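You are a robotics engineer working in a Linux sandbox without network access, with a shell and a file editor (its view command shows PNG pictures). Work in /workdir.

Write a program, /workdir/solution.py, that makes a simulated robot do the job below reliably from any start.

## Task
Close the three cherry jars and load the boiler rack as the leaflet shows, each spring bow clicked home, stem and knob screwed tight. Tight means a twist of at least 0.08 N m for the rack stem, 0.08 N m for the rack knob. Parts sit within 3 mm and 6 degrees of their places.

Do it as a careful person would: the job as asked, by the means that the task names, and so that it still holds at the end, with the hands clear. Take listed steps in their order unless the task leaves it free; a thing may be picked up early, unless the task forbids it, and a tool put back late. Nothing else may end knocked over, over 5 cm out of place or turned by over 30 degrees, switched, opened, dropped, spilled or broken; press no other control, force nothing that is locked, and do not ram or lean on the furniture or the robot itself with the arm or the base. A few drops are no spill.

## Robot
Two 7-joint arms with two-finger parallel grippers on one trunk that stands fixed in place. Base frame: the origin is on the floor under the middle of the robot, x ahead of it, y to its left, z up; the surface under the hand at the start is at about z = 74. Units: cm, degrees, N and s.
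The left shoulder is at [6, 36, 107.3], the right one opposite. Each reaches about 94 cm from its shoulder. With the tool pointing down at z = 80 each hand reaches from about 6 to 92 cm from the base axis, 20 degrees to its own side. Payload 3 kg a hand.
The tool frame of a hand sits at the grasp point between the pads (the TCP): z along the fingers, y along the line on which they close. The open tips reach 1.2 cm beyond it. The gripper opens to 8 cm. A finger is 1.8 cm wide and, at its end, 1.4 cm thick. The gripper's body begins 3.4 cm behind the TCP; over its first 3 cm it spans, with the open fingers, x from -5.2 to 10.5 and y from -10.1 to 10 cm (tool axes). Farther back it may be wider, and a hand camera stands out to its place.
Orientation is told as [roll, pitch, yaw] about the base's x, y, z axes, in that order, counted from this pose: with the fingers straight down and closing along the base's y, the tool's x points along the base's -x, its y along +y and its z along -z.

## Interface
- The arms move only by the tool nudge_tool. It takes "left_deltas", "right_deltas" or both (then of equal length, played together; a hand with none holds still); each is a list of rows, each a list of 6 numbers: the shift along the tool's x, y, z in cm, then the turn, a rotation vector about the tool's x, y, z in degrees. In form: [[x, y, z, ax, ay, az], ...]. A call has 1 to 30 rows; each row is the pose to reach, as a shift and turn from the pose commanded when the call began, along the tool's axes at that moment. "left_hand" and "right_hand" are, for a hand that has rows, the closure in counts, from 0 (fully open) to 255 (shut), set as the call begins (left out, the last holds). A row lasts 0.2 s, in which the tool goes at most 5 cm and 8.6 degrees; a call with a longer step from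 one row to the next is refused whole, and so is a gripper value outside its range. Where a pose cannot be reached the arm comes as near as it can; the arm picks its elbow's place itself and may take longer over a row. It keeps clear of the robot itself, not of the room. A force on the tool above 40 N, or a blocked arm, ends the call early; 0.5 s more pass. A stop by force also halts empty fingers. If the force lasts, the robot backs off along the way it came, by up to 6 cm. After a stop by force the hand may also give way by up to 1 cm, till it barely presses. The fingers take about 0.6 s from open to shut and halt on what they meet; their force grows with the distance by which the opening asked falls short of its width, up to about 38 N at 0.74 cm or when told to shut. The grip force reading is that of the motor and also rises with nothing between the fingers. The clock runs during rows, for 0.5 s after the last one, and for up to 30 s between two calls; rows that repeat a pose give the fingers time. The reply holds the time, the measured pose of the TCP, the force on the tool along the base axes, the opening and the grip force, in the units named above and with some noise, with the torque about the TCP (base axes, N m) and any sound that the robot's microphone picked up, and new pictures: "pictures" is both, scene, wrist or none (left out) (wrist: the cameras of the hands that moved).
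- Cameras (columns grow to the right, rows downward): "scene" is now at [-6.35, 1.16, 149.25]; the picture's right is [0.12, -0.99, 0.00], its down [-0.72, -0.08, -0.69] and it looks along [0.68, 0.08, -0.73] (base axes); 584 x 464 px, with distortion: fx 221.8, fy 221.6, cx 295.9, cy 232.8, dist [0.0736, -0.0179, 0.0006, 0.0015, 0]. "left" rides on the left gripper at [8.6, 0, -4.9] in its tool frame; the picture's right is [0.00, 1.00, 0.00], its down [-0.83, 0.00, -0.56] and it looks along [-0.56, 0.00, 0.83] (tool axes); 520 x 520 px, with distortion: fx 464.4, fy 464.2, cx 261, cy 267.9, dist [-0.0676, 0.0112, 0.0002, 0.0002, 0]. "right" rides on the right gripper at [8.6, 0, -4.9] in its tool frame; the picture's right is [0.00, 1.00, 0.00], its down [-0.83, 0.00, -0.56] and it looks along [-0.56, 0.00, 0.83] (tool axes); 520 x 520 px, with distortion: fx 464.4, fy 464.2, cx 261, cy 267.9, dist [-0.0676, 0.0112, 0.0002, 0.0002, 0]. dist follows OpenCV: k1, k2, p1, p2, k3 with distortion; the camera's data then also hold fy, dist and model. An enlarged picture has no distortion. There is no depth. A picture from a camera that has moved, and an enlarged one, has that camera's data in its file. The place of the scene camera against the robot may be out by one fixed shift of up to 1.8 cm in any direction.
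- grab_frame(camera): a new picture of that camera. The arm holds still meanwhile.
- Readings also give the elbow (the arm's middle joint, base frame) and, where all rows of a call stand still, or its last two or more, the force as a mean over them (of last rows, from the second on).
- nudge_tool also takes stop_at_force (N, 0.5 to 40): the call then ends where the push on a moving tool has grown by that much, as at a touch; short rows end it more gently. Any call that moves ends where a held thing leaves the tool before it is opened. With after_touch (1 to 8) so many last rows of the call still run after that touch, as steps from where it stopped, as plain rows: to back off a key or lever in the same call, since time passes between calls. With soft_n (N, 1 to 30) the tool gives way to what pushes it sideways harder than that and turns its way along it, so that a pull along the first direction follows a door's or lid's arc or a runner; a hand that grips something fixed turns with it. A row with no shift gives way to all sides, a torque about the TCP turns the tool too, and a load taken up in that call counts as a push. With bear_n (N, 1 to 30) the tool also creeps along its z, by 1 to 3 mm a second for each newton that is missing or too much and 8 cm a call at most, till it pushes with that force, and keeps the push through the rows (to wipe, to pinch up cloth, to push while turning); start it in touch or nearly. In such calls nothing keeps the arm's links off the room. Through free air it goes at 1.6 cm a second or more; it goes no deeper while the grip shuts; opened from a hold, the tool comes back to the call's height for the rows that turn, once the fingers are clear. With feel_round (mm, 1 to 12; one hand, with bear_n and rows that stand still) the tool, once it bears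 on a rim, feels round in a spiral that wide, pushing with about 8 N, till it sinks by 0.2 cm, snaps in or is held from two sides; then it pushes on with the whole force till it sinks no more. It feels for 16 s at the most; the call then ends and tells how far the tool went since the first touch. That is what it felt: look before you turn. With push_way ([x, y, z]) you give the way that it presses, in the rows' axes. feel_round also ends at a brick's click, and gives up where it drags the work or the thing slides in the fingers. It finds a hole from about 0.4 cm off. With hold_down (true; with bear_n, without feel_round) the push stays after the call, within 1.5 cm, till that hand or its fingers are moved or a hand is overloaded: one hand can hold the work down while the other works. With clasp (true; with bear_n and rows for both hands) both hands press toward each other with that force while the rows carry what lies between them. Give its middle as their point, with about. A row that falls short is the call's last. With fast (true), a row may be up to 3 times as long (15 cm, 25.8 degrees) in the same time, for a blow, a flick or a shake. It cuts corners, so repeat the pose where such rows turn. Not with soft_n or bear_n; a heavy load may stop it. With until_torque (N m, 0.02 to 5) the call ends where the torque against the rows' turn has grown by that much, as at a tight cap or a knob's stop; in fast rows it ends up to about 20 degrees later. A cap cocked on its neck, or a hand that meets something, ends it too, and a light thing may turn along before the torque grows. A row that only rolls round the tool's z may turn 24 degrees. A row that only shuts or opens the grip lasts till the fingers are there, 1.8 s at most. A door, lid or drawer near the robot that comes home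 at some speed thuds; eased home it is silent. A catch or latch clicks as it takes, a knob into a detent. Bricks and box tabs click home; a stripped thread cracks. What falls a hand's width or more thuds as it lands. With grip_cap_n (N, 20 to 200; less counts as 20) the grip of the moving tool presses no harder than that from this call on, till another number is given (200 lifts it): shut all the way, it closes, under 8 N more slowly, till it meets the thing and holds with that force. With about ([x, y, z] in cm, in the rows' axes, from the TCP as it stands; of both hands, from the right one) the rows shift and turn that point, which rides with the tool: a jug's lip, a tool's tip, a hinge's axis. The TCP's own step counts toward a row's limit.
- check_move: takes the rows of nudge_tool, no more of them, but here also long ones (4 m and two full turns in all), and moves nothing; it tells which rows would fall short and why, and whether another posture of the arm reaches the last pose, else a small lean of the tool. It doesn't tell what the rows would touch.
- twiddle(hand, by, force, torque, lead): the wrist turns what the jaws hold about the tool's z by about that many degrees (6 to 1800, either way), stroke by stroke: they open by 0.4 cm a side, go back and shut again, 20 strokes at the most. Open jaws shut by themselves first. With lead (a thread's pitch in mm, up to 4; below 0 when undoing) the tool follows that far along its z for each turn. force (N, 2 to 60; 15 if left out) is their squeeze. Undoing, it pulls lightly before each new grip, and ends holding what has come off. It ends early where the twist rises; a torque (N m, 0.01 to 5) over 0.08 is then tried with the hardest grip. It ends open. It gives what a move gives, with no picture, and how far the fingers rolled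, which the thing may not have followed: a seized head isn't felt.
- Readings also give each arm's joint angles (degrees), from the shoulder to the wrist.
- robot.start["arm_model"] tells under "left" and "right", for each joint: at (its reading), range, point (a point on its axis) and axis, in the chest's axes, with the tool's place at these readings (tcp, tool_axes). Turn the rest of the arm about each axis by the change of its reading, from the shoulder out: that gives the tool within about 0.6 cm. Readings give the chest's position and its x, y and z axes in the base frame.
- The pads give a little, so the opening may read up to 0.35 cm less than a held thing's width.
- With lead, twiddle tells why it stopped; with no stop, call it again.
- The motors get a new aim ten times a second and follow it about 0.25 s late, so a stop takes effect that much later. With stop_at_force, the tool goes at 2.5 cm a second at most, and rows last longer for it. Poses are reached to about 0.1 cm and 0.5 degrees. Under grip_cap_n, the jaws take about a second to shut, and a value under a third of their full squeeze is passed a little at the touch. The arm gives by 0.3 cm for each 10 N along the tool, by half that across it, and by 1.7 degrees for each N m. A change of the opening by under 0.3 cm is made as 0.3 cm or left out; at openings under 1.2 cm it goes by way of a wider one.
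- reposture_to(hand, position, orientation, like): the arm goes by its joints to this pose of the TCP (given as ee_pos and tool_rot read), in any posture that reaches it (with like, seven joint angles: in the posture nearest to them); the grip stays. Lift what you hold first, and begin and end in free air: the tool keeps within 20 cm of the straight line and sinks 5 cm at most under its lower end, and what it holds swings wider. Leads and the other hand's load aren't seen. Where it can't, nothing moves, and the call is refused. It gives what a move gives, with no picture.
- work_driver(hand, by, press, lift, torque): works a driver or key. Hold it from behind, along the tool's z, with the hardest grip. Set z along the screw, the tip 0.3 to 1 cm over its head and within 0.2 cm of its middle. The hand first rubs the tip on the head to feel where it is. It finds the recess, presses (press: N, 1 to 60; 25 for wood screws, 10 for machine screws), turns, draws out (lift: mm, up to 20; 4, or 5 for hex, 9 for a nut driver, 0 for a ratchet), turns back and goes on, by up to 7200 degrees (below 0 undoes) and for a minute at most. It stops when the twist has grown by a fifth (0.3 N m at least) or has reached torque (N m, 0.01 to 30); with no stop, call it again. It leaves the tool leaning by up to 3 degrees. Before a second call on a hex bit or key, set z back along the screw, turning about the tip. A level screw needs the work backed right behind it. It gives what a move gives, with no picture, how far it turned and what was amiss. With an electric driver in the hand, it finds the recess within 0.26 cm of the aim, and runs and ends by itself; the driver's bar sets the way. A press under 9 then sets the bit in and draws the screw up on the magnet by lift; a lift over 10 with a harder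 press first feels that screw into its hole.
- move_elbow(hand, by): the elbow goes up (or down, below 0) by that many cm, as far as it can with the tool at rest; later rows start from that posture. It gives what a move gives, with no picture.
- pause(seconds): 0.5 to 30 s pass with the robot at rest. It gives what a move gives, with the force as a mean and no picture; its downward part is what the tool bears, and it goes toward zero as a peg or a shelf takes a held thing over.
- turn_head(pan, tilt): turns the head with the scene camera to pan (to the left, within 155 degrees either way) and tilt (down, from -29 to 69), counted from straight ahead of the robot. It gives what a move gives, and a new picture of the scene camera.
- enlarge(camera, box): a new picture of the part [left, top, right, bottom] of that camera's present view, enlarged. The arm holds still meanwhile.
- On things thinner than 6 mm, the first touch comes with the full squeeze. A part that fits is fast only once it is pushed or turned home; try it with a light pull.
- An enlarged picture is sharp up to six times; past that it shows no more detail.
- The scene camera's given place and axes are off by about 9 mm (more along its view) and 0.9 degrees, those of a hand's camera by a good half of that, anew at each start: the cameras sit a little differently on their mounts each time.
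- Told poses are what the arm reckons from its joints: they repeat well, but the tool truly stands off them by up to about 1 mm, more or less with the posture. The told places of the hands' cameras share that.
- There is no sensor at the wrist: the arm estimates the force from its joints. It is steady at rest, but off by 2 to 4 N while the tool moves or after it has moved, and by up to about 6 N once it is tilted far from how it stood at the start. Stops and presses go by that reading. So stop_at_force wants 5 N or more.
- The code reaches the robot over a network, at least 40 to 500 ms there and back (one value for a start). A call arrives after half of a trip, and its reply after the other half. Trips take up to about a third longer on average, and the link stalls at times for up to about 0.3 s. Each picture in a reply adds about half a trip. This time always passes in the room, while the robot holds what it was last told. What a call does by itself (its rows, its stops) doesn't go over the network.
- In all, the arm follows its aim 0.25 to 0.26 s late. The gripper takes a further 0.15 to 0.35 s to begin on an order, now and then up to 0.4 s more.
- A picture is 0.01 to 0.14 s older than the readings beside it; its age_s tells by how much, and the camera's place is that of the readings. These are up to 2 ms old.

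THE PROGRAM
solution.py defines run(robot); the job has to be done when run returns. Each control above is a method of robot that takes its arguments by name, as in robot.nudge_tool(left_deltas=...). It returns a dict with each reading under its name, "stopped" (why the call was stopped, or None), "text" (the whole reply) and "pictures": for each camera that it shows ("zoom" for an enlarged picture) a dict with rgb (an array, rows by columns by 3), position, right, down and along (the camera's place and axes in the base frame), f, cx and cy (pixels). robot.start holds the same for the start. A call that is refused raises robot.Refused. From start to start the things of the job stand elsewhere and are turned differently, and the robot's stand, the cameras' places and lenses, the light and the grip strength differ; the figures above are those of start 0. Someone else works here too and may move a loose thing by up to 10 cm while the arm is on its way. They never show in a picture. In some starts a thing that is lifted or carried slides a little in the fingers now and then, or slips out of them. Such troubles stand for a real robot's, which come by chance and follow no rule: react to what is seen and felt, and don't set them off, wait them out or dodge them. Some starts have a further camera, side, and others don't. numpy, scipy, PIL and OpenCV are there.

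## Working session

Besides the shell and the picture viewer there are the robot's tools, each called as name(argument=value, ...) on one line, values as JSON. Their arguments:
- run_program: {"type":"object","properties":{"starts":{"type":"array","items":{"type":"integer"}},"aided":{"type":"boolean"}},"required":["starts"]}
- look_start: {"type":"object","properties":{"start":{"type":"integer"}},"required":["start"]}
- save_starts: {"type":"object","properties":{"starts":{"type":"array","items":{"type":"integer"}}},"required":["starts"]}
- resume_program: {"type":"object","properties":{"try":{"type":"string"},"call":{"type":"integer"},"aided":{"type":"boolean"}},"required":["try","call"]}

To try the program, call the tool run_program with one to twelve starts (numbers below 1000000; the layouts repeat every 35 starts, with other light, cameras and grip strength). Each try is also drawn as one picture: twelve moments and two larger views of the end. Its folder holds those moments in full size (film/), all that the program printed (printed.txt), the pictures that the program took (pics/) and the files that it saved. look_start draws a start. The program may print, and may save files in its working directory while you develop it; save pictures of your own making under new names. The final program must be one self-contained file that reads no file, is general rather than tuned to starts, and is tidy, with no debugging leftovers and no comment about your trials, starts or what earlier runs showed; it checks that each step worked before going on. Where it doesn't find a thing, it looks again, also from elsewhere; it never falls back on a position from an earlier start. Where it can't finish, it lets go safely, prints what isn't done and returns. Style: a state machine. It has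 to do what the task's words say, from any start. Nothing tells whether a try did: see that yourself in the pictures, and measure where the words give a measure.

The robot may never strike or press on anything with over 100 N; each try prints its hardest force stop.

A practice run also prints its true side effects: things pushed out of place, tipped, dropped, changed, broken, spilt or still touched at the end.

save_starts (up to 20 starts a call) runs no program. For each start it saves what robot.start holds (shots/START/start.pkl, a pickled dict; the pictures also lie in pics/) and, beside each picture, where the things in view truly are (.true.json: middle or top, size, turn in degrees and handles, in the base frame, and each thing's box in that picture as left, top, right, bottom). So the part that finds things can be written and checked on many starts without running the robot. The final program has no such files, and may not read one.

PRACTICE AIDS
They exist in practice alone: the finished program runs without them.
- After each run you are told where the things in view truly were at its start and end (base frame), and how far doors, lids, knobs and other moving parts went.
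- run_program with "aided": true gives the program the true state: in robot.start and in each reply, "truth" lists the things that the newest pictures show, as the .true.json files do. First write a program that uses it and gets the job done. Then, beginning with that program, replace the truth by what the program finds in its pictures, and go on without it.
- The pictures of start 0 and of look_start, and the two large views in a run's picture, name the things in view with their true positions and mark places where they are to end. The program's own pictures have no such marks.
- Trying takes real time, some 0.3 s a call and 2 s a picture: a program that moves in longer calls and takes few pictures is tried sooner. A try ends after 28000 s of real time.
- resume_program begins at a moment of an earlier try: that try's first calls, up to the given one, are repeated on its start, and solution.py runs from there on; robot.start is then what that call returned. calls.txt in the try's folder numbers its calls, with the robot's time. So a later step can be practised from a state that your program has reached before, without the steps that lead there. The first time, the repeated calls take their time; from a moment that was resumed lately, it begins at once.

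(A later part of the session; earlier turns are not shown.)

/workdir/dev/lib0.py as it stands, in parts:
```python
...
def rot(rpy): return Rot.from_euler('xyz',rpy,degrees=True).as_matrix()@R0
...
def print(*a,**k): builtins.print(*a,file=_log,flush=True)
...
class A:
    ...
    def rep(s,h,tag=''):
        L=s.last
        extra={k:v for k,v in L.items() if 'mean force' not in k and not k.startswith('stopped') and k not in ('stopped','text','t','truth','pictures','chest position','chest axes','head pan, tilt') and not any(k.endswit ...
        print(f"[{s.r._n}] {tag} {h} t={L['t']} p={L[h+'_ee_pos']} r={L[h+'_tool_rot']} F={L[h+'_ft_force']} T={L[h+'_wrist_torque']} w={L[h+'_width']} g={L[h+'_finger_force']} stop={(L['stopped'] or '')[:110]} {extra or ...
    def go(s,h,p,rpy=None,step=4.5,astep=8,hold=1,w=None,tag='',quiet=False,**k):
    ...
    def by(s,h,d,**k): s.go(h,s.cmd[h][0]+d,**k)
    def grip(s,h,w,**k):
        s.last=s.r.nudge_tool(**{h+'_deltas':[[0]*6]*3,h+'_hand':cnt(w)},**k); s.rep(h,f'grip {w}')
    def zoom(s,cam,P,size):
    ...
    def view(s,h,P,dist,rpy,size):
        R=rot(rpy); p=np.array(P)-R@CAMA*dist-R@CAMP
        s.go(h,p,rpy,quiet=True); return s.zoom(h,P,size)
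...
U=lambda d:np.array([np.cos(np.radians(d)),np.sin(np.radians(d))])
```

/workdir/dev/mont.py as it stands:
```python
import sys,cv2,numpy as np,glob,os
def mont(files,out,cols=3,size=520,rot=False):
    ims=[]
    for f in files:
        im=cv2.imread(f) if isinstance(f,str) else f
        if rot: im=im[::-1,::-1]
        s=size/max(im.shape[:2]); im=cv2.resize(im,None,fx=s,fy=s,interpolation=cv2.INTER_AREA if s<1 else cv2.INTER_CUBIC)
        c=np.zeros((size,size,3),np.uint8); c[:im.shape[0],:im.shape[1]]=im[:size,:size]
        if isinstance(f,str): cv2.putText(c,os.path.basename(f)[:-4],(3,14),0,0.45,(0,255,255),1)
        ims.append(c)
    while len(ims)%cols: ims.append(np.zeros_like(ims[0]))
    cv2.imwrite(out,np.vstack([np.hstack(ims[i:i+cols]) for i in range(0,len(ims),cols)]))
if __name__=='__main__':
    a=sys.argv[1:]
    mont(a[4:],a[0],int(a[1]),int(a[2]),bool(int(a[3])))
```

View /workdir/start0/pics/000_scene.png

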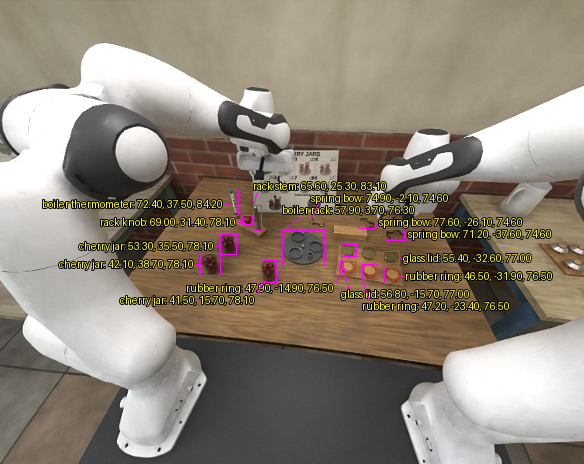

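```bash
cd /workdir && ls runs/004_start0/pics/*.png | tr '\n' ' '; echo; ls runs/003_start0/pics/*.png | tr '\n' ' '; echo; ls runs/011_start0/pics/*.png | tr '\n' ' '; cat solution.py | tail -40
```

```text
runs/004_start0/pics/000_left.png runs/004_start0/pics/000_right.png runs/004_start0/pics/000_scene.png runs/004_start0/pics/003_zoom.png runs/004_start0/pics/004_zoom.png runs/004_start0/pics/005_zoom.png runs/004_start0/pics/006_zoom.png runs/004_start0/pics/007_zoom.png runs/004_start0/pics/008_zoom.png runs/004_start0/pics/009_zoom.png runs/004_start0/pics/010_zoom.png runs/004_start0/pics/011_zoom.png runs/004_start0/pics/012_zoom.png runs/004_start0/pics/016_left.png runs/004_start0/pics/017_zoom.png runs/004_start0/pics/019_left.png runs/004_start0/pics/020_zoom.png runs/004_start0/pics/021_left.png runs/004_start0/pics/022_zoom.png runs/004_start0/pics/025_left.png runs/004_start0/pics/026_zoom.png runs/004_start0/pics/028_left.png runs/004_start0/pics/029_zoom.png runs/004_start0/pics/032_left.png runs/004_start0/pics/033_zoom.png runs/004_start0/pics/034_left.png runs/004_start0/pics/035_zoom.png runs/004_start0/pics/036_left.png runs/004_start0/pics/037_zoom.png runs/004_start0/pics/038_left.png runs/004_start0/pics/039_zoom.png runs/004_start0/pics/040_left.png runs/004_start0/pics/041_zoom.png runs/004_start0/pics/042_left.png runs/004_start0/pics/043_zoom.png runs/004_start0/pics/047_right.png runs/004_start0/pics/048_zoom.png runs/004_start0/pics/050_right.png runs/004_start0/pics/051_zoom.png runs/004_start0/pics/053_right.png runs/004_start0/pics/054_zoom.png runs/004_start0/pics/057_right.png runs/004_start0/pics/058_zoom.png runs/004_start0/pics/060_right.png runs/004_start0/pics/061_zoom.png runs/004_start0/pics/062_right.png runs/004_start0/pics/063_zoom.png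 
runs/003_start0/pics/000_left.png runs/003_start0/pics/000_right.png runs/003_start0/pics/000_scene.png runs/003_start0/pics/003_scene.png runs/003_start0/pics/004_zoom.png runs/003_start0/pics/005_zoom.png runs/003_start0/pics/006_zoom.png runs/003_start0/pics/007_zoom.png runs/003_start0/pics/009_left.png runs/003_start0/pics/010_zoom.png runs/003_start0/pics/011_zoom.png runs/003_start0/pics/012_zoom.png runs/003_start0/pics/013_zoom.png runs/003_start0/pics/016_left.png runs/003_start0/pics/017_zoom.png 
runs/011_start0/pics/059_zoom.png runs/011_start0/pics/061_zoom.png runs/011_start0/pics/062_right.png runs/011_start0/pics/066_zoom.png runs/011_start0/pics/068_zoom.png runs/011_start0/pics/071_zoom.png runs/011_start0/pics/072_right.png runs/011_start0/pics/075_zoom.png runs/011_start0/pics/076_right.png runs/011_start0/pics/084_zoom.png runs/011_start0/pics/086_zoom.png runs/011_start0/pics/087_right.png runs/011_start0/pics/091_zoom.png runs/011_start0/pics/093_zoom.png runs/011_start0/pics/096_zoom.png runs/011_start0/pics/097_right.png runs/011_start0/pics/100_zoom.png runs/011_start0/pics/101_right.png runs/011_start0/pics/109_zoom.png runs/011_start0/pics/111_zoom.png runs/011_start0/pics/112_right.png runs/011_start0/pics/116_zoom.png runs/011_start0/pics/118_zoom.png runs/011_start0/pics/120_zoom.png runs/011_start0/pics/121_right.png runs/011_start0/pics/125_zoom.png runs/011_start0/pics/126_right.png runs/011_start0/pics/134_zoom.png runs/011_start0/pics/135_right.png runs/011_start0/pics/138_zoom.png runs/011_start0/pics/141_zoom.png runs/011_start0/pics/142_right.png runs/011_start0/pics/145_zoom.png runs/011_start0/pics/146_right.png runs/011_start0/pics/153_zoom.png runs/011_start0/pics/154_right.png runs/011_start0/pics/158_zoom.png runs/011_start0/pics/160_zoom.png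 runs/011_start0/pics/161_right.png runs/011_start0/pics/164_zoom.png runs/011_start0/pics/165_right.png runs/011_start0/pics/172_zoom.png runs/011_start0/pics/173_right.png runs/011_start0/pics/177_zoom.png runs/011_start0/pics/179_zoom.png runs/011_start0/pics/180_right.png runs/011_start0/pics/183_zoom.png runs/011_start0/pics/184_right.png             if n==m: break
        if not quiet: s.rep(h,tag)
    def by(s,h,d,**k): s.go(h,s.cmd[h][0]+d,**k)
    def grip(s,h,w,**k):
        s.last=s.r.nudge_tool(**{h+'_deltas':[[0]*6]*3,h+'_hand':cnt(w)},**k); s.rep(h,f'grip {w}')
    def zoom(s,cam,P,size):
        if cam=='scene':
            if s.sc is None: s.sc=s.r.grab_frame(camera=cam)['pictures'][cam]
            pic=s.sc
        else:
            p,R=s.pose(cam); pic=dict(position=p+R@CAMP,right=R[:,1],along=R@CAMA,down=R@np.array([-0.8266,0,-0.5627]),f=464.4,cx=261,cy=267.9,dist=[-0.0676,0.0112,0,0,0])
        c=project(pic,P); d=(np.array(P)-pic['position'])@pic['along']; h=size/2*pic['f']/d
        H,W=(464,584) if cam=='scene' else (520,520)
        b=[max(0,c[0]-h),max(0,c[1]-h),min(W,c[0]+h),min(H,c[1]+h)]
        r=s.r.enlarge(camera=cam,box=[int(round(v)) for v in b]); s.tr=r.get('truth'); print(f'[{s.r._n}] zoom',cam); return r
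    def view(s,h,P,dist,rpy,size):
        R=rot(rpy); p=np.array(P)-R@CAMA*dist-R@CAMP
        s.go(h,p,rpy,quiet=True); return s.zoom(h,P,size)
    def truth(s,name,cam='scene'):
        r=s.r.grab_frame(camera=cam)
        for t in r['truth']:
            if name in t['name']: print('   ',t)
U=lambda d:np.array([np.cos(np.radians(d)),np.sin(np.radians(d))])
def tr(a,name,cam):
    r=a.r.grab_frame(camera=cam)
    print('   ',[(t['centre'],t['yaw'],t['tilt']) for t in r['truth'] if name in t['name']])
def run(robot):
    a=A(robot); c=np.array([57.92,3.7]); ry=179
    h='right'; slots=[(ry+k,c+5.55*U(ry+k)) for k in (330,210,90)]
    a.go(h,[50,-25,95],[0,0,90],quiet=True)
    for j,(ang,q),flip,off in zip([(48.4,-14.94),(47.7,-23.44),(47.0,-31.94)],slots,(0,0,180),(0,0.12,0.2)):
        g=j+4.0*U(175); y0=175-flip; y1=ang%360-flip; g1=q+4.0*U(ang)+[off,0]
        a.go(h,[*g,88],[0,0,y0],w=3,quiet=True); a.go(h,[*g,77.0],step=2); a.grip(h,0); a.by(h,[0,0,1],step=.4); a.zoom(h,[*j,77.5],10); a.by(h,[0,0,11]); a.zoom(h,[*j,88.5],10); tr(a,'ring',h)
        a.go(h,[*g1,90],[0,0,(y0+y1)/2],quiet=True); a.go(h,[*g1,90],[0,0,y1],quiet=True); a.zoom(h,[*q,86],16); a.go(h,[*g1,84.6],quiet=True); a.zoom(h,[*q,83.5],10)
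        a.go(h,[*g1,83.25],step=0.2,stop_at_force=6,tag='down'); a.zoom(h,[*q,83],10); tr(a,'ring',h); a.grip(h,2.2); a.by(h,[0,0,10],step=2,quiet=True); a.zoom(h,[*q,83],10); tr(a,'ring',h); a.go(h,[*q,92],[0,0,90],quiet=True)
    for j,(ang,q),off in zip([(56.8,-15.7),(56.1,-24.1),(55.4,-32.6)],slots,(0,0.12,0.2)):
        g1=q+[off,0]
        a.go(h,[*j,88],[0,0,0],w=7.2,quiet=True); a.go(h,[*j,77.8],step=2); a.grip(h,0); a.by(h,[0,0,1],step=.4); a.by(h,[0,0,11],quiet=True); a.zoom(h,[j[0]-1,j[1],89],10); tr(a,'lid',h)
        a.go(h,[*g1,90],quiet=True); a.go(h,[*g1,85.4],quiet=True); a.zoom(h,[*q,83.5],10)
        a.go(h,[*g1,83.8],step=0.2,stop_at_force=6,tag='down'); a.zoom(h,[*q,83],10); tr(a,'lid',h); a.grip(h,6.8); a.by(h,[0,0,10],step=2,quiet=True); a.zoom(h,[*q,83],10); tr(a,'lid',h)
```

```bash
cd /workdir && P=runs/004_start0/pics; python3 dev/mont.py /tmp/m.png 3 520 1 $P/033_zoom.png $P/035_zoom.png $P/037_zoom.png $P/039_zoom.png $P/041_zoom.png $P/043_zoom.png $P/054_zoom.png $P/058_zoom.png runs/011_start0/pics/183_zoom.png; P=runs/003_start0/pics; python3 dev/mont.py /tmp/m2.png 2 600 1 $P/010_zoom.png $P/011_zoom.png $P/012_zoom.png $P/013_zoom.png
```

```text
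(no output)
```

View /tmp/m.png

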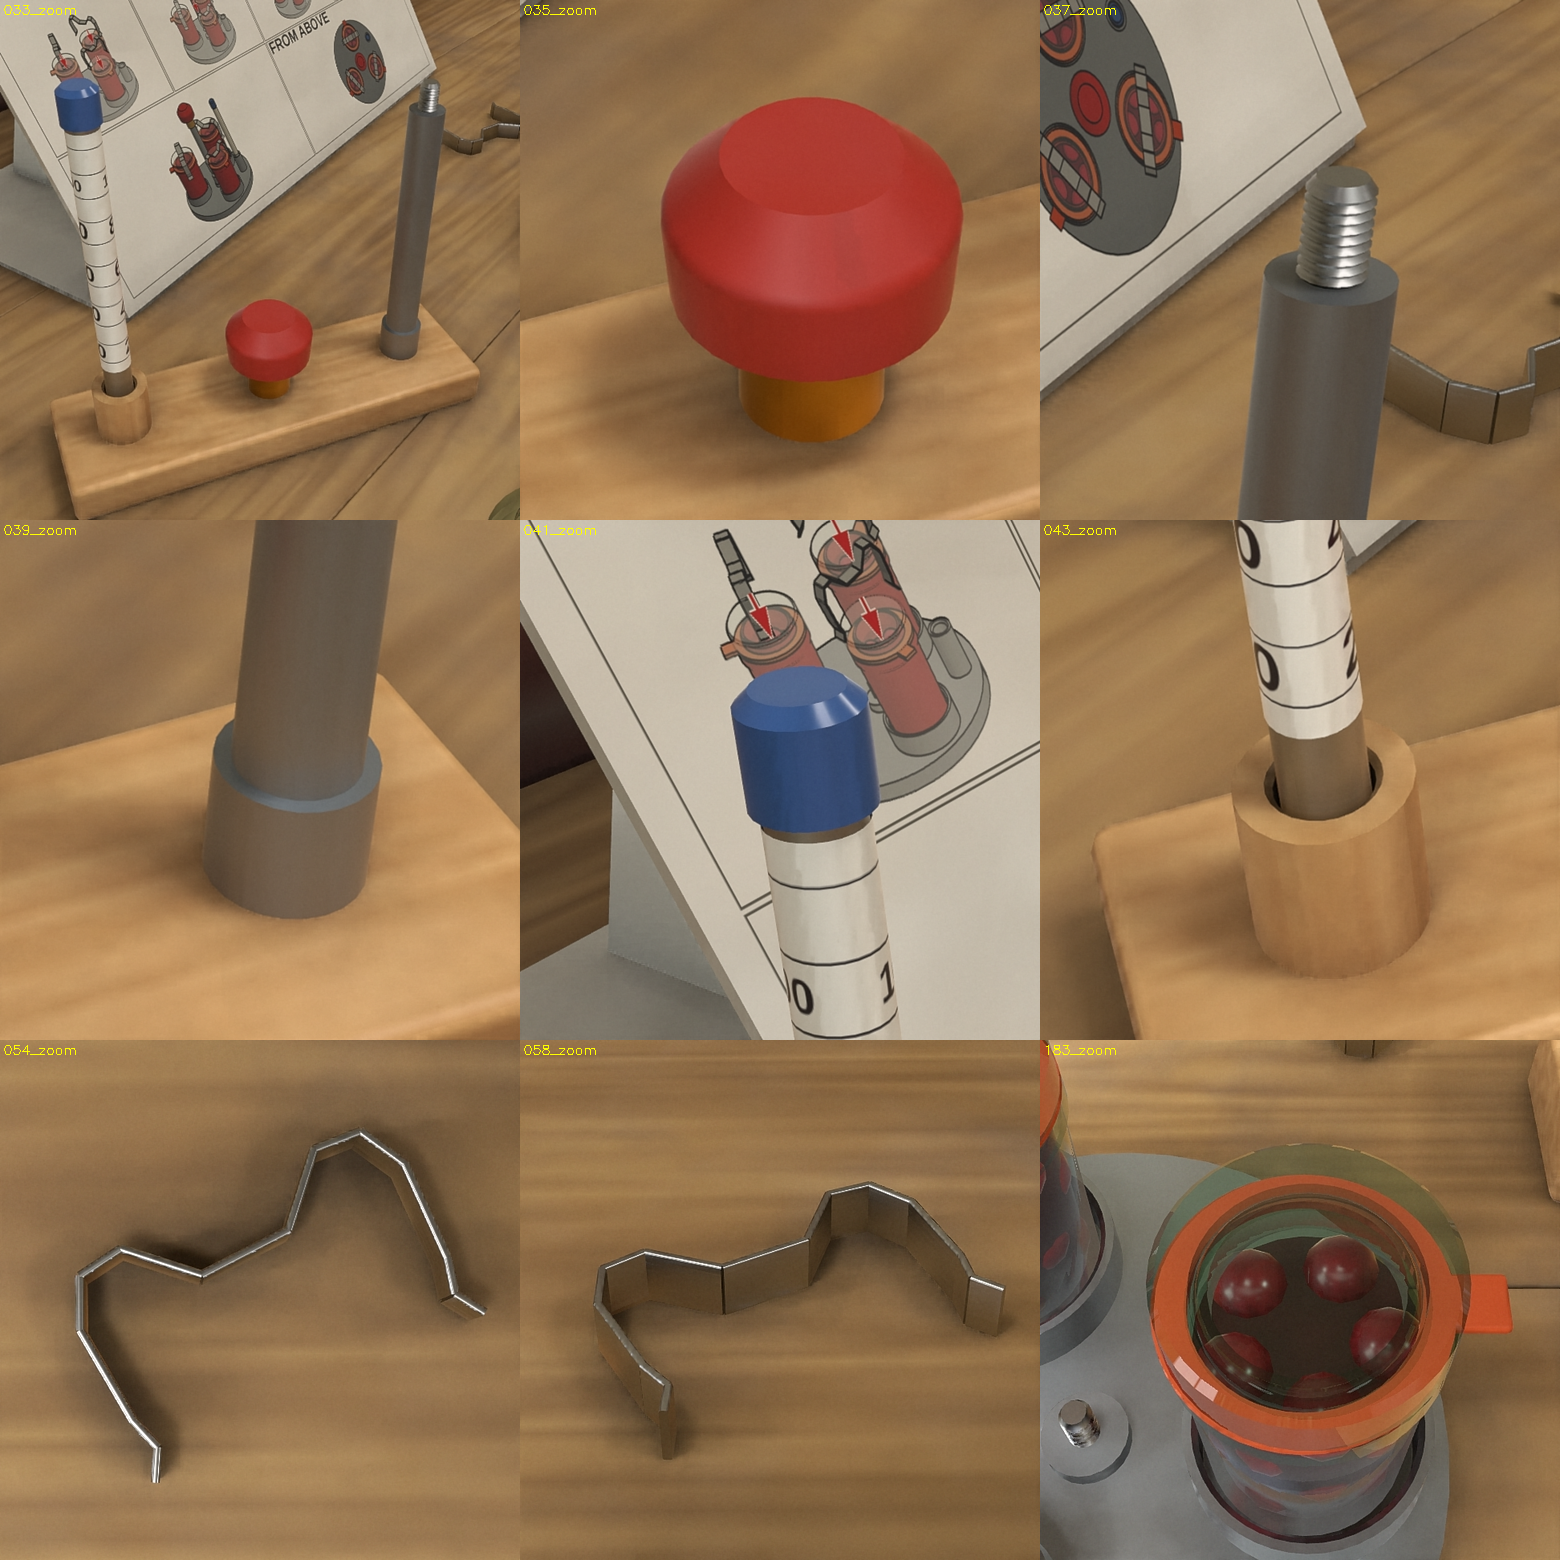

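View /tmp/m2.png

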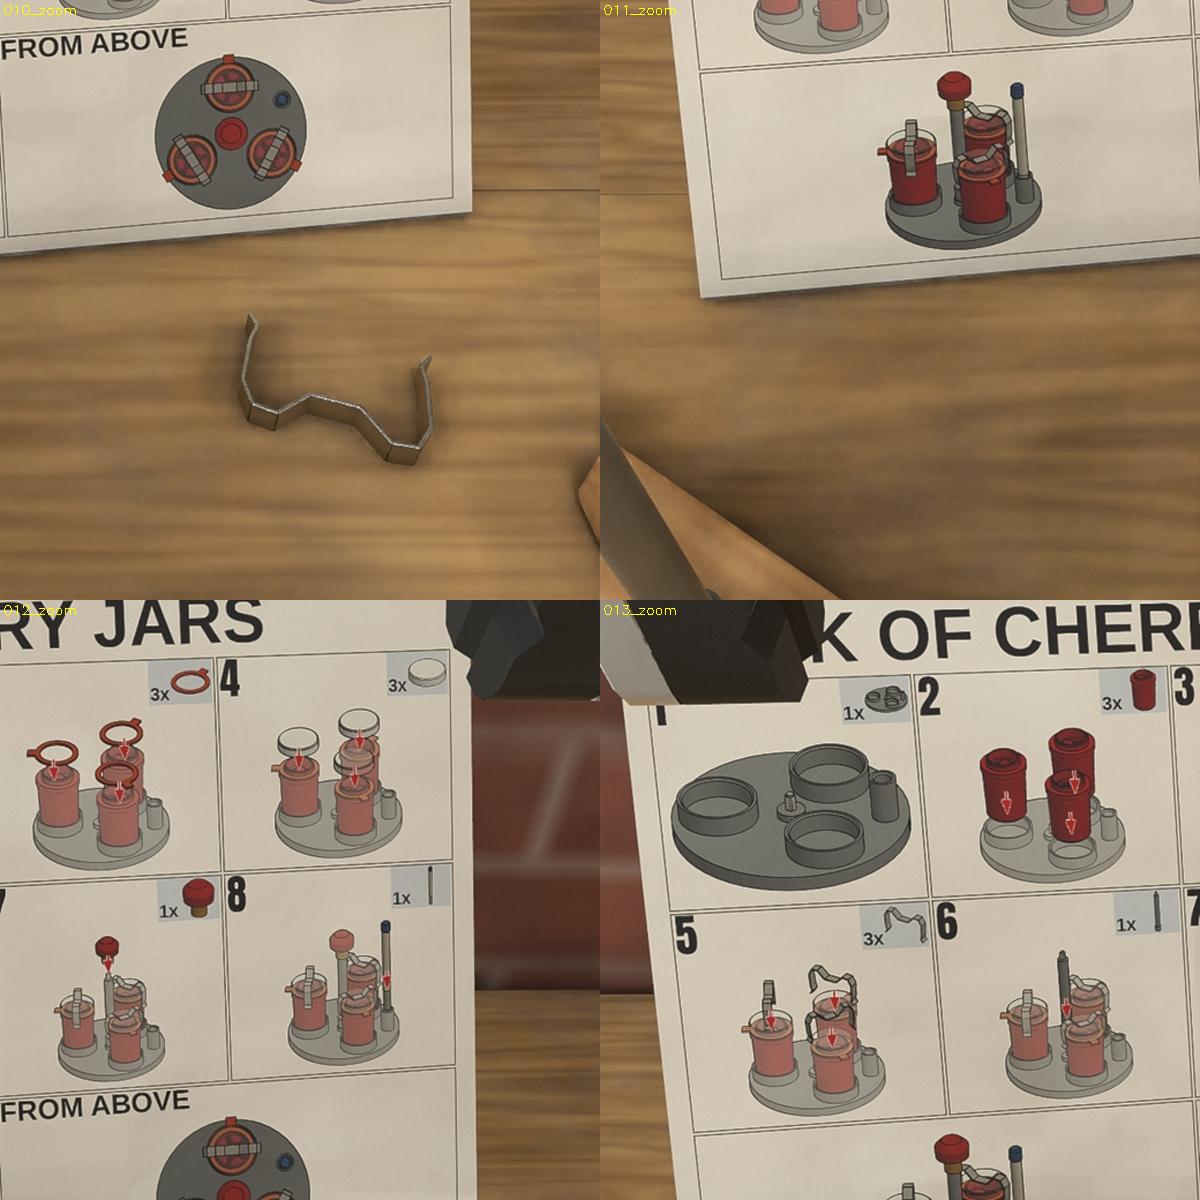

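```bash
cd /workdir && cat dev/lib0.py > solution.py && cat >> solution.py <<'EOF'
def tr(a,name,cam):
    r=a.r.grab_frame(camera=cam)
    print('   ',[(t['centre'],t['yaw'],t['tilt']) for t in r['truth'] if name in t['name']])
def frame(x,z): 
    x=np.array(x,float); z=np.array(z,float); return np.c_[x,np.cross(z,x),z]
def run(robot):
    a=A(robot); c=np.array([57.92,3.7]); ry=179
    slots=[(ry+k,c+5.55*U(ry+k)) for k in (330,210,90)]
    h='right'; Z=np.array([0,0,1.])
    # lying bow frame (xb,n,u)
    u=np.r_[U(27),0]; B=np.c_[np.cross(Z,u),Z,u]; o=np.array([72.10,-37.12,74.6])
    t=np.radians(15)
    G=frame([0,np.sin(t),-np.cos(t)][0:3],[0,-np.cos(t),np.sin(t)]); G=frame([0,-np.sin(t),-np.cos(t)],[0,-np.cos(t),np.sin(t)])
    g=np.array([0,0.9,-0.95])
    R=B@G; p=o+B@g
    a.go(h,p+[0,0,14],R,w=8); a.go(h,p,R,step=2,tag='at bow'); a.zoom(h,o,12); a.grip(h,0); a.zoom(h,o,12); a.by(h,[0,0,1],step=.4); a.by(h,[0,0,14]); a.zoom(h,o+[0,0,15],12); tr(a,'bow',h)
    s,cs=np.sin(np.radians(50)),np.cos(np.radians(50))
    u=np.array([0,s,cs]); n=np.array([0,-cs,s]); B=np.c_[np.cross(n,u),n,u]; o=np.array([48,0,100.])
    a.go(h,[55,-20,100],[0,0,90]); a.go(h,o+B@g,B@G,tag='present')
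    Rl=rot([-50,0,0])
    a.go('left',o+u*12,Rl,w=3); a.zoom('left',o,12); tr(a,'bow','left'); a.zoom('scene',o,40)
    a.go('left',o+u*4,Rl); a.zoom('left',o,12); 
    a.go('left',o+u*0.7,Rl,step=0.5,stop_at_force=6); a.zoom('left',o,12); a.zoom('scene',o,25); a.grip('left',0); a.zoom('left',o,12); a.rep('right'); a.grip('right',8); a.go(h,a.cmd[h][0]-a.cmd[h][1][:,2]*10); a.zoom('left',o,12); tr(a,'bow','left')
    a.go(h,[45,-35,105],[0,0,45])
    ang,q=slots[0]; h='left'
    a.go(h,[*q,95],[0,0,ang-90]); tr(a,'bow',h); a.go(h,[*q,89]); a.zoom(h,[*q,86],14); tr(a,'bow',h)
    a.go(h,[*q,85.3],step=0.2,stop_at_force=6,tag='down'); a.zoom(h,[*q,84],12); tr(a,'bow',h); print(a.last['text'])
EOF
```

```text
(no output)
```

resume_program(try="runs/011_start0", call=154, aided=true)

```text
start 0: the program ran to its end; ended at 236 s after 36 calls; force stops 0; side effects: jar bow is still touched; picture: runs/012_start0/film.png
truly, at the start (base frame, cm): boiler rack middle [57.9, 3.7, 76.3], turned 179.0 degrees; cherry jar middle [42.1, 38.7, 78.1], turned -177.0 degrees; rubber ring middle [47.9, -14.9, 76.5], turned 175.0 degrees; glass lid middle [56.8, -15.7, 77.0], turned -95.0 degrees; cherry jar middle [41.5, 15.7, 78.1], turned -62.0 degrees; rubber ring middle [47.2, -23.4, 76.5], turned 175.0 degrees; glass lid middle [56.1, -24.1, 77.0], turned -95.0 degrees; cherry jar middle [53.3, 35.5, 78.1], turned -82.0 degrees; rubber ring middle [46.5, -31.9, 76.5], turned 175.0 degrees; glass lid middle [55.4, -32.6, 77.0], turned -95.0 degrees; boiler thermometer middle [72.4, 37.5, 84.2], turned -119.0 degrees; spring bow middle [71.2, -37.6, 74.6], turned 117.0 degrees; spring bow middle [74.9, -2.1, 74.6], turned -107.0 degrees; spring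 bow middle [77.6, -26.1, 74.6], turned 42.0 degrees; rack stem middle [65.6, 25.3, 83.1], turned -119.0 degrees; rack knob middle [69.0, 31.4, 78.1], turned -119.0 degrees
truly, at the end (base frame, cm): boiler rack middle [57.9, 3.7, 76.3], turned 179.0 degrees; cherry jar middle [53.3, 6.6, 79.3], turned -177.0 degrees; rubber ring middle [52.8, 6.8, 82.7], turned 149.0 degrees; glass lid middle [53.3, 6.5, 83.4], turned -95.0 degrees; cherry jar middle [58.0, -1.8, 79.3], turned -62.0 degrees; rubber ring middle [63.4, 6.7, 82.7], turned 27.0 degrees; glass lid middle [62.9, 6.5, 83.4], turned -95.0 degrees; cherry jar middle [62.9, 6.5, 79.3], turned -83.0 degrees; rubber ring middle [58.0, -2.2, 82.7], turned -91.0 degrees; glass lid middle [58.0, -1.8, 83.4], turned -95.0 degrees; boiler thermometer middle [72.4, 37.5, 84.2], turned -119.0 degrees; spring bow middle [53.2, 6.5, 83.7], turned -121.0 degrees; spring bow middle [74.9, -2.1, 74.6], turned -107.0 degrees; spring bow middle [77.6, -26.1, 74.6], turned 42.0 degrees; rack stem middle [65.6, 25.3, 83.1], turned -119.0 degrees; rack knob middle [69.0, 31.4, 78.1], turned -119.0 degrees
```

```bash
cd /workdir && cat runs/012_start0/log.txt | cut -c1-330; python3 dev/mont.py /tmp/m.png 4 440 1 runs/012_start0/pics/*zoom.png; tail -3 runs/012_start0/calls.txt
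```

```text
[2]  right t=200.5 p=[71.28, -37.54, 89.51] r=[-0.2, -14.9, 26.9] F=[1.3, 1.7, 1.8] T=[-0.31, 0.13, -0.13] w=7.99 g=0.0 stop= 
[3] at bow right t=202.9 p=[71.28, -37.57, 75.51] r=[-0.2, -14.8, 26.9] F=[1.0, 1.1, 0.1] T=[-0.14, -0.01, 0.04] w=7.99 g=0.1 stop= 
[4] zoom right
[5] grip 0 right t=204.6 p=[71.28, -37.56, 75.51] r=[-0.2, -14.8, 26.9] F=[1.1, 1.3, -0.1] T=[-0.17, 0.01, 0.03] w=6.73 g=38.1 stop= 
[6] zoom right
[7]  right t=206.1 p=[71.26, -37.59, 76.55] r=[-0.2, -14.8, 26.9] F=[1.4, 1.7, 0.6] T=[-0.29, 0.07, -0.1] w=6.73 g=38.3 stop= 
[8]  right t=207.7 p=[71.25, -37.61, 90.59] r=[-0.2, -14.8, 26.9] F=[1.2, 1.0, 0.3] T=[-0.28, 0.08, 0.02] w=6.73 g=37.8 stop= 
[9] zoom right
    [([71.2, -37.6, 89.6], 117.0, 90), ([74.9, -2.1, 74.6], -107.0, 90), ([77.6, -26.1, 74.6], 42.0, 90), ([92.0, -42.0, 77.6], -90.0, 0)]
[11]  right t=210.5 p=[55.04, -19.92, 100.02] r=[-0.1, -0.1, 89.9] F=[-0.1, -0.6, 1.0] T=[-0.01, -0.01, -0.09] w=6.73 g=37.7 stop= 
[12] present right t=212.7 p=[48.03, -1.23, 100.18] r=[0.2, -54.8, 89.7] F=[1.0, 2.4, 2.4] T=[-0.48, 0.02, 0.14] w=6.73 g=38.4 stop= 
[13]  left t=214.9 p=[48.01, 9.19, 107.73] r=[-50.0, 0.0, 0.1] F=[0.2, 0.2, 3.1] T=[0.08, 0.07, -0.06] w=3.0 g=0.0 stop= 
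[14] zoom left
    [([48.1, -0.7, 99.4], -180.0, 50), ([74.9, -2.1, 74.6], -107.0, 90), ([77.6, -26.1, 74.6], 42.0, 90)]
[17] zoom scene
[18]  left t=216.7 p=[48.02, 3.07, 102.54] r=[-50.0, 0.0, 0.1] F=[-0.3, 0.5, 2.4] T=[-0.1, 0.1, -0.05] w=3.0 g=0.0 stop= 
[19] zoom left
[20]  left t=219.0 p=[48.04, 0.53, 100.47] r=[-50.0, 0.0, 0.1] F=[-0.6, 0.8, 0.5] T=[-0.12, -0.03, -0.01] w=3.0 g=0.0 stop= 
[21] zoom left
[22] zoom scene
[23] grip 0 left t=220.8 p=[48.05, 0.54, 100.47] r=[-50.0, 0.0, 0.2] F=[0.1, 1.0, 0.8] T=[-0.11, 0.0, -0.02] w=1.11 g=38.2 stop= 
[24] zoom left
[24]  right t=220.8 p=[48.05, -1.27, 100.16] r=[0.2, -54.7, 89.7] F=[0.4, 2.5, 3.6] T=[-0.6, -0.07, 0.11] w=6.73 g=38.4 stop= 
[25] grip 8 right t=222.5 p=[48.05, -1.27, 100.16] r=[0.2, -54.7, 89.7] F=[0.7, 3.1, 3.6] T=[-0.61, -0.05, 0.12] w=7.99 g=0.0 stop= 
[26]  right t=223.9 p=[47.99, -9.51, 105.81] r=[-0.1, -54.9, 90.1] F=[0.7, 3.8, 1.9] T=[-0.5, 0.02, -0.01] w=7.99 g=0.0 stop= 
[27] zoom left
    [([48.0, -0.8, 99.4], -180.0, 50), ([74.9, -2.1, 74.6], -107.0, 90), ([77.6, -26.1, 74.6], 42.0, 90)]
[29]  right t=226.9 p=[45.06, -34.96, 105.1] r=[0.1, 0.1, 44.9] F=[0.9, 0.8, -0.2] T=[-0.11, 0.07, 0.01] w=7.99 g=0.0 stop= 
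[30]  left t=229.6 p=[53.22, 6.57, 95.0] r=[0.0, -0.2, 59.0] F=[-0.1, -0.4, 0.5] T=[0.01, -0.17, 0.24] w=1.11 g=37.9 stop= 
    [([53.2, 6.6, 93.4], -121.0, 0), ([74.9, -2.1, 74.6], -107.0, 90), ([77.6, -26.1, 74.6], 42.0, 90)]
[32]  left t=230.9 p=[53.21, 6.57, 88.97] r=[-0.1, -0.1, 59.0] F=[1.1, -0.8, 0.2] T=[-0.01, 0.12, 0.11] w=1.11 g=37.9 stop= 
[33] zoom left
    [([53.2, 6.6, 87.3], -121.0, 0), ([74.9, -2.1, 74.6], -107.0, 90), ([77.6, -26.1, 74.6], 42.0, 90)]
[35] down left t=235.8 p=[53.24, 6.54, 85.31] r=[-0.1, -0.1, 58.9] F=[1.3, 2.0, -0.4] T=[-0.21, 0.31, 0.17] w=1.11 g=37.8 stop= 
[36] zoom left
    [([53.2, 6.5, 83.7], -121.0, 0), ([74.9, -2.1, 74.6], -107.0, 90), ([77.6, -26.1, 74.6], 42.0, 90), ([68.5, -17.0, 75.8], -90.0, 0)]
t: 235.8
left_ee_pos: [53.24, 6.54, 85.31]
left_tool_rot: [-0.1, -0.1, 58.9]
left_ft_force: [1.3, 2.0, -0.4]
left_wrist_torque: [-0.21, 0.31, 0.17]
left_width: 1.11
left_finger_force: 37.8
left_joint angles: [37.8, 21.2, -5.6, 126.0, 3.6, 32.8, 88.5]
left_elbow: [21.59, 24.92, 133.8]
right_ee_pos: [45.0, -34.96, 105.08]
right_tool_rot: [0.1, 0.1, 45.0]
right_ft_force: [0.4, 2.1, 0.5]
right_wrist_torque: [-0.29, 0.06, 0.0]
right_width: 7.99
right_finger_force: 0.0
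right_joint angles: [-5.0, -26.5, 6.3, 148.5, 3.2, 58.0, -46.1]
right_elbow: [-0.7, -34.5, 139.21]
left joints allow a turn about the tool's z of: [340.0, -70.0]
chest position: [-0.0, 0.01, 107.3]
chest axes: [[1.0, 0.0, 0.0], [0.0, 1.0, 0.0], [0.0, 0.0, 1.0]]
head pan, tilt: [6.6, 46.6]
188 235.8 s nudge_tool
189 235.9 s enlarge
190 236.0 s grab_frame
```

View /tmp/m.png

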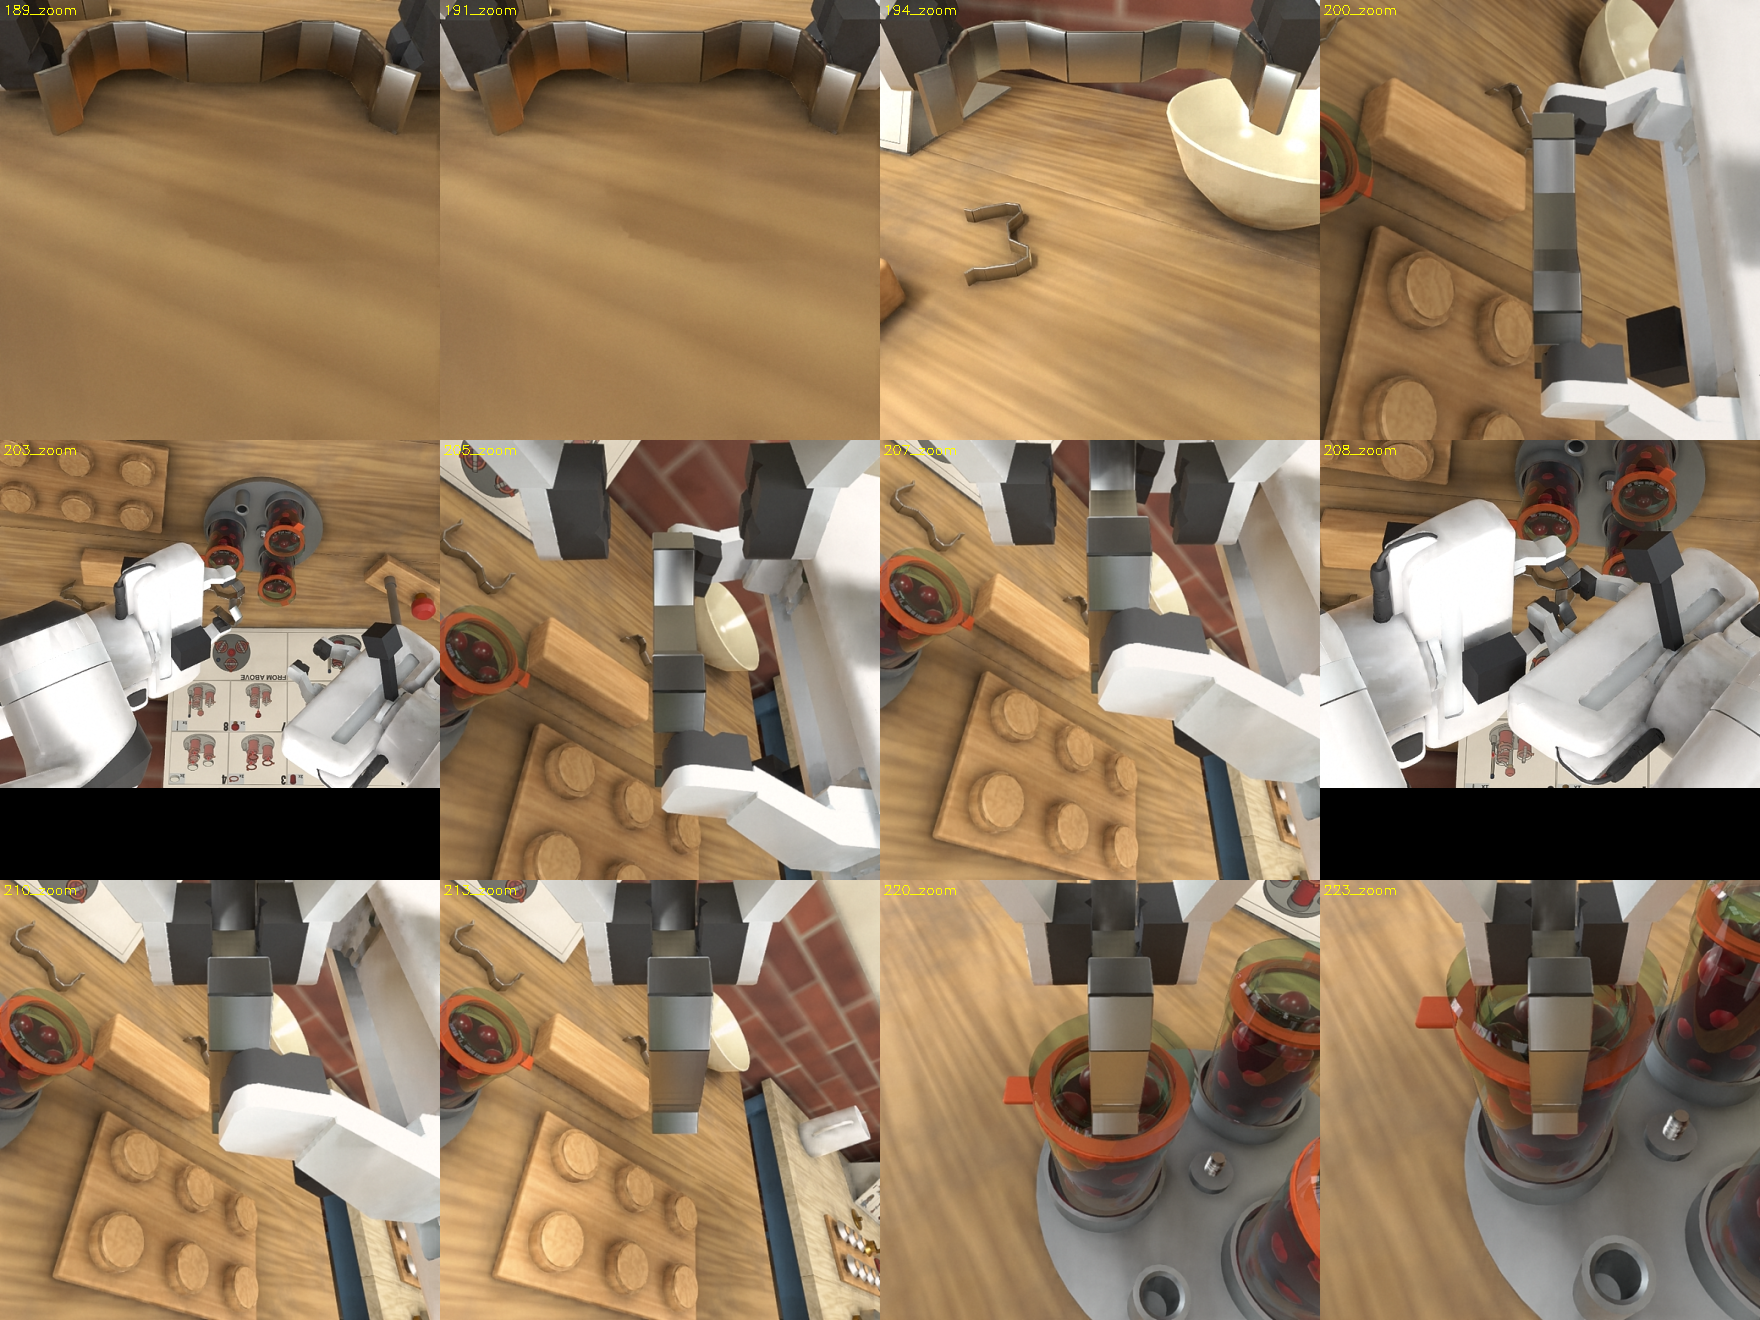

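```bash
cd /workdir
cat dev/lib0.py > solution.py && cat >> solution.py <<'EOF'
def tr(a,name,cam):
    r=a.r.grab_frame(camera=cam)
    print('   ',[(t['centre'],t['yaw'],t['tilt']) for t in r['truth'] if name in t['name']])
def run(robot):
    a=A(robot); c=np.array([57.92,3.7]); ry=179
    slots=[(ry+k,c+5.55*U(ry+k)) for k in (330,210,90)]
    ang,q=slots[0]; h='left'
    a.go(h,[*q,84.8],step=0.1,stop_at_force=6,tag='down'); tr(a,'bow',h)
    a.by(h,[0,0,.2]); a.grip(h,2.4); a.zoom(h,[*q,84],12); tr(a,'bow',h); a.by(h,[0,0,3],step=1); a.zoom(h,[*q,84],12); tr(a,'bow',h)
    a.grip(h,0)
    for z in (85.9,85.7,85.5,85.3,85.1,84.9,84.7,84.5):
        a.go(h,[*q,z],step=0.5,hold=3,tag='push'); tr(a,'bow',h)
        if a.last[h+'_ft_force'][2]>30: break
    a.zoom(h,[*q,84],12); a.by(h,[0,0,4],step=1); a.zoom(h,[*q,84],12); tr(a,'bow',h)
    a.view(h,[*q,83],16,[0,-20,-31],12)
EOF
```

```text
(no output)
```

resume_program(try="runs/012_start0", call=190, aided=true)

```text
start 0: the program ran to its end; ended at 262 s after 32 calls; force stops 0; side effects: none; picture: runs/013_start0/film.png
truly, at the start (base frame, cm): boiler rack middle [57.9, 3.7, 76.3], turned 179.0 degrees; cherry jar middle [42.1, 38.7, 78.1], turned -177.0 degrees; rubber ring middle [47.9, -14.9, 76.5], turned 175.0 degrees; glass lid middle [56.8, -15.7, 77.0], turned -95.0 degrees; cherry jar middle [41.5, 15.7, 78.1], turned -62.0 degrees; rubber ring middle [47.2, -23.4, 76.5], turned 175.0 degrees; glass lid middle [56.1, -24.1, 77.0], turned -95.0 degrees; cherry jar middle [53.3, 35.5, 78.1], turned -82.0 degrees; rubber ring middle [46.5, -31.9, 76.5], turned 175.0 degrees; glass lid middle [55.4, -32.6, 77.0], turned -95.0 degrees; boiler thermometer middle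 [72.4, 37.5, 84.2], turned -119.0 degrees; spring bow middle [71.2, -37.6, 74.6], turned 117.0 degrees; spring bow middle [74.9, -2.1, 74.6], turned -107.0 degrees; spring bow middle [77.6, -26.1, 74.6], turned 42.0 degrees; rack stem middle [65.6, 25.3, 83.1], turned -119.0 degrees; rack knob middle [69.0, 31.4, 78.1], turned -119.0 degrees
truly, at the end (base frame, cm): boiler rack middle [57.9, 3.7, 76.3], turned 179.0 degrees; cherry jar middle [53.3, 6.6, 79.3], turned -177.0 degrees; rubber ring middle [52.8, 6.7, 82.7], turned 149.0 degrees; glass lid middle [53.3, 6.5, 83.4], turned -95.0 degrees; cherry jar middle [58.0, -1.8, 79.3], turned -62.0 degrees; rubber ring middle [63.4, 6.7, 82.7], turned 27.0 degrees; glass lid middle [62.9, 6.5, 83.4], turned -95.0 degrees; cherry jar middle [62.9, 6.5, 79.3], turned -83.0 degrees; rubber ring middle [58.0, -2.2, 82.7], turned -91.0 degrees; glass lid middle [58.0, -1.8, 83.4], turned -95.0 degrees; spring bow middle [53.7, 6.2, 83.2], turned -121.0 degrees; spring bow middle [74.9, -2.1, 74.6], turned -107.0 degrees; spring bow middle [77.6, -26.1, 74.6], turned 42.0 degrees; rack stem middle [65.6, 25.3, 83.1], turned -119.0 degrees; rack knob middle [69.0, 31.4, 78.1], turned -119.0 degrees; lid holder middle [51.9, -23.8, 75.4], turned -95.0 degrees
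```

```bash
cd /workdir && cat runs/013_start0/log.txt | cut -c1-300; python3 dev/mont.py /tmp/m.png 3 440 1 runs/013_start0/pics/*zoom.png; tail -1 runs/013_start0/calls.txt
```

```text
[2] down left t=237.8 p=[53.2, 6.54, 85.28] r=[-0.1, -0.1, 58.9] F=[0.7, 0.2, 0.1] T=[0.16, 0.15, 0.09] w=1.11 g=37.7 stop=stopped in row 5 (left hand): the force on the tool changed by as much as was asked; the commanded pose now li 
    [([53.2, 6.5, 83.6], -121.0, 0), ([74.9, -2.1, 74.6], -107.0, 90), ([77.6, -26.1, 74.6], 42.0, 90)]
[4]  left t=238.9 p=[53.23, 6.54, 85.47] r=[-0.1, -0.1, 58.9] F=[1.1, 0.7, 0.7] T=[-0.18, 0.12, 0.11] w=1.11 g=38.3 stop= 
[5] grip 2.4 left t=240.2 p=[53.23, 6.54, 85.47] r=[-0.1, -0.1, 58.9] F=[1.2, 0.7, 0.7] T=[-0.2, 0.14, 0.12] w=2.41 g=0.1 stop= 
[6] zoom left
    [([53.7, 6.2, 83.2], -120.0, 0), ([74.9, -2.1, 74.6], -107.0, 90), ([77.6, -26.1, 74.6], 42.0, 90)]
[8]  left t=241.9 p=[53.19, 6.52, 88.47] r=[-0.1, -0.1, 58.9] F=[0.3, -0.8, -0.1] T=[0.01, -0.02, 0.1] w=2.41 g=0.1 stop= 
[9] zoom left
    [([53.7, 6.2, 83.2], -120.0, 0), ([74.9, -2.1, 74.6], -107.0, 90), ([77.6, -26.1, 74.6], 42.0, 90)]
[11] grip 0 left t=243.7 p=[53.19, 6.52, 88.46] r=[-0.1, -0.1, 59.0] F=[0.2, -0.8, -0.1] T=[-0.01, -0.01, 0.08] w=0.0 g=30.1 stop= 
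[12] push left t=246.2 p=[53.15, 6.61, 85.88] r=[-0.1, -0.1, 59.0] F=[0.9, 0.5, 0.9] T=[-0.04, 0.14, 0.23] w=0.0 g=29.5 stop= 
    [([53.7, 6.2, 83.2], -120.0, 0), ([74.9, -2.1, 74.6], -107.0, 90), ([77.6, -26.1, 74.6], 42.0, 90)]
[14] push left t=247.6 p=[53.17, 6.61, 85.68] r=[-0.1, -0.1, 59.0] F=[-0.4, 0.8, 0.9] T=[-0.11, -0.04, 0.25] w=0.0 g=29.3 stop= 
    [([53.7, 6.2, 83.2], -120.0, 0), ([74.9, -2.1, 74.6], -107.0, 90), ([77.6, -26.1, 74.6], 42.0, 90)]
[16] push left t=249.2 p=[53.16, 6.62, 85.54] r=[-0.1, -0.1, 59.0] F=[0.0, 0.3, 1.1] T=[0.06, 0.04, 0.28] w=0.0 g=29.4 stop= 
    [([53.7, 6.2, 83.2], -120.0, 0), ([74.9, -2.1, 74.6], -107.0, 90), ([77.6, -26.1, 74.6], 42.0, 90)]
[18] push left t=250.7 p=[53.19, 6.59, 85.42] r=[-0.1, -0.1, 59.0] F=[0.2, -1.3, 5.1] T=[0.31, 0.08, 0.24] w=0.0 g=29.2 stop= 
    [([53.7, 6.3, 83.2], -121.0, 0), ([74.9, -2.1, 74.6], -107.0, 90), ([77.6, -26.1, 74.6], 42.0, 90)]
[20] push left t=252.2 p=[53.21, 6.57, 85.4] r=[-0.2, -0.1, 58.9] F=[-1.1, -0.3, 9.3] T=[0.29, 0.08, 0.24] w=0.0 g=29.6 stop= 
    [([53.7, 6.3, 83.2], -121.0, 0), ([74.9, -2.1, 74.6], -107.0, 90), ([77.6, -26.1, 74.6], 42.0, 90)]
[22] push left t=253.7 p=[53.22, 6.54, 85.39] r=[-0.4, -0.1, 59.0] F=[-0.9, 0.7, 13.4] T=[0.29, 0.06, 0.23] w=0.0 g=29.9 stop= 
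    [([53.7, 6.2, 83.2], -121.0, 0), ([74.9, -2.1, 74.6], -107.0, 90), ([77.6, -26.1, 74.6], 42.0, 90)]
[24] push left t=255.2 p=[53.23, 6.53, 85.38] r=[-0.5, -0.1, 58.9] F=[-1.3, -0.4, 16.5] T=[0.29, 0.09, 0.26] w=0.0 g=29.5 stop= 
    [([53.8, 6.2, 83.2], -121.0, 0), ([74.9, -2.1, 74.6], -107.0, 90), ([77.6, -26.1, 74.6], 42.0, 90)]
[26] push left t=256.8 p=[53.26, 6.5, 85.37] r=[-0.6, -0.1, 58.9] F=[-2.6, 0.6, 20.8] T=[0.28, 0.12, 0.25] w=0.0 g=29.6 stop= 
    [([53.8, 6.2, 83.2], -121.0, 0), ([74.9, -2.1, 74.6], -107.0, 90), ([77.6, -26.1, 74.6], 42.0, 90)]
[28] zoom left
[29]  left t=258.6 p=[53.17, 6.61, 88.48] r=[-0.1, -0.1, 58.9] F=[-0.9, 1.1, -0.9] T=[-0.03, 0.05, 0.15] w=0.0 g=29.2 stop= 
[30] zoom left
    [([53.7, 6.2, 83.2], -121.0, 0), ([74.9, -2.1, 74.6], -107.0, 90), ([77.6, -26.1, 74.6], 42.0, 90)]
[33] zoom left
222 262.1 s enlarge
```

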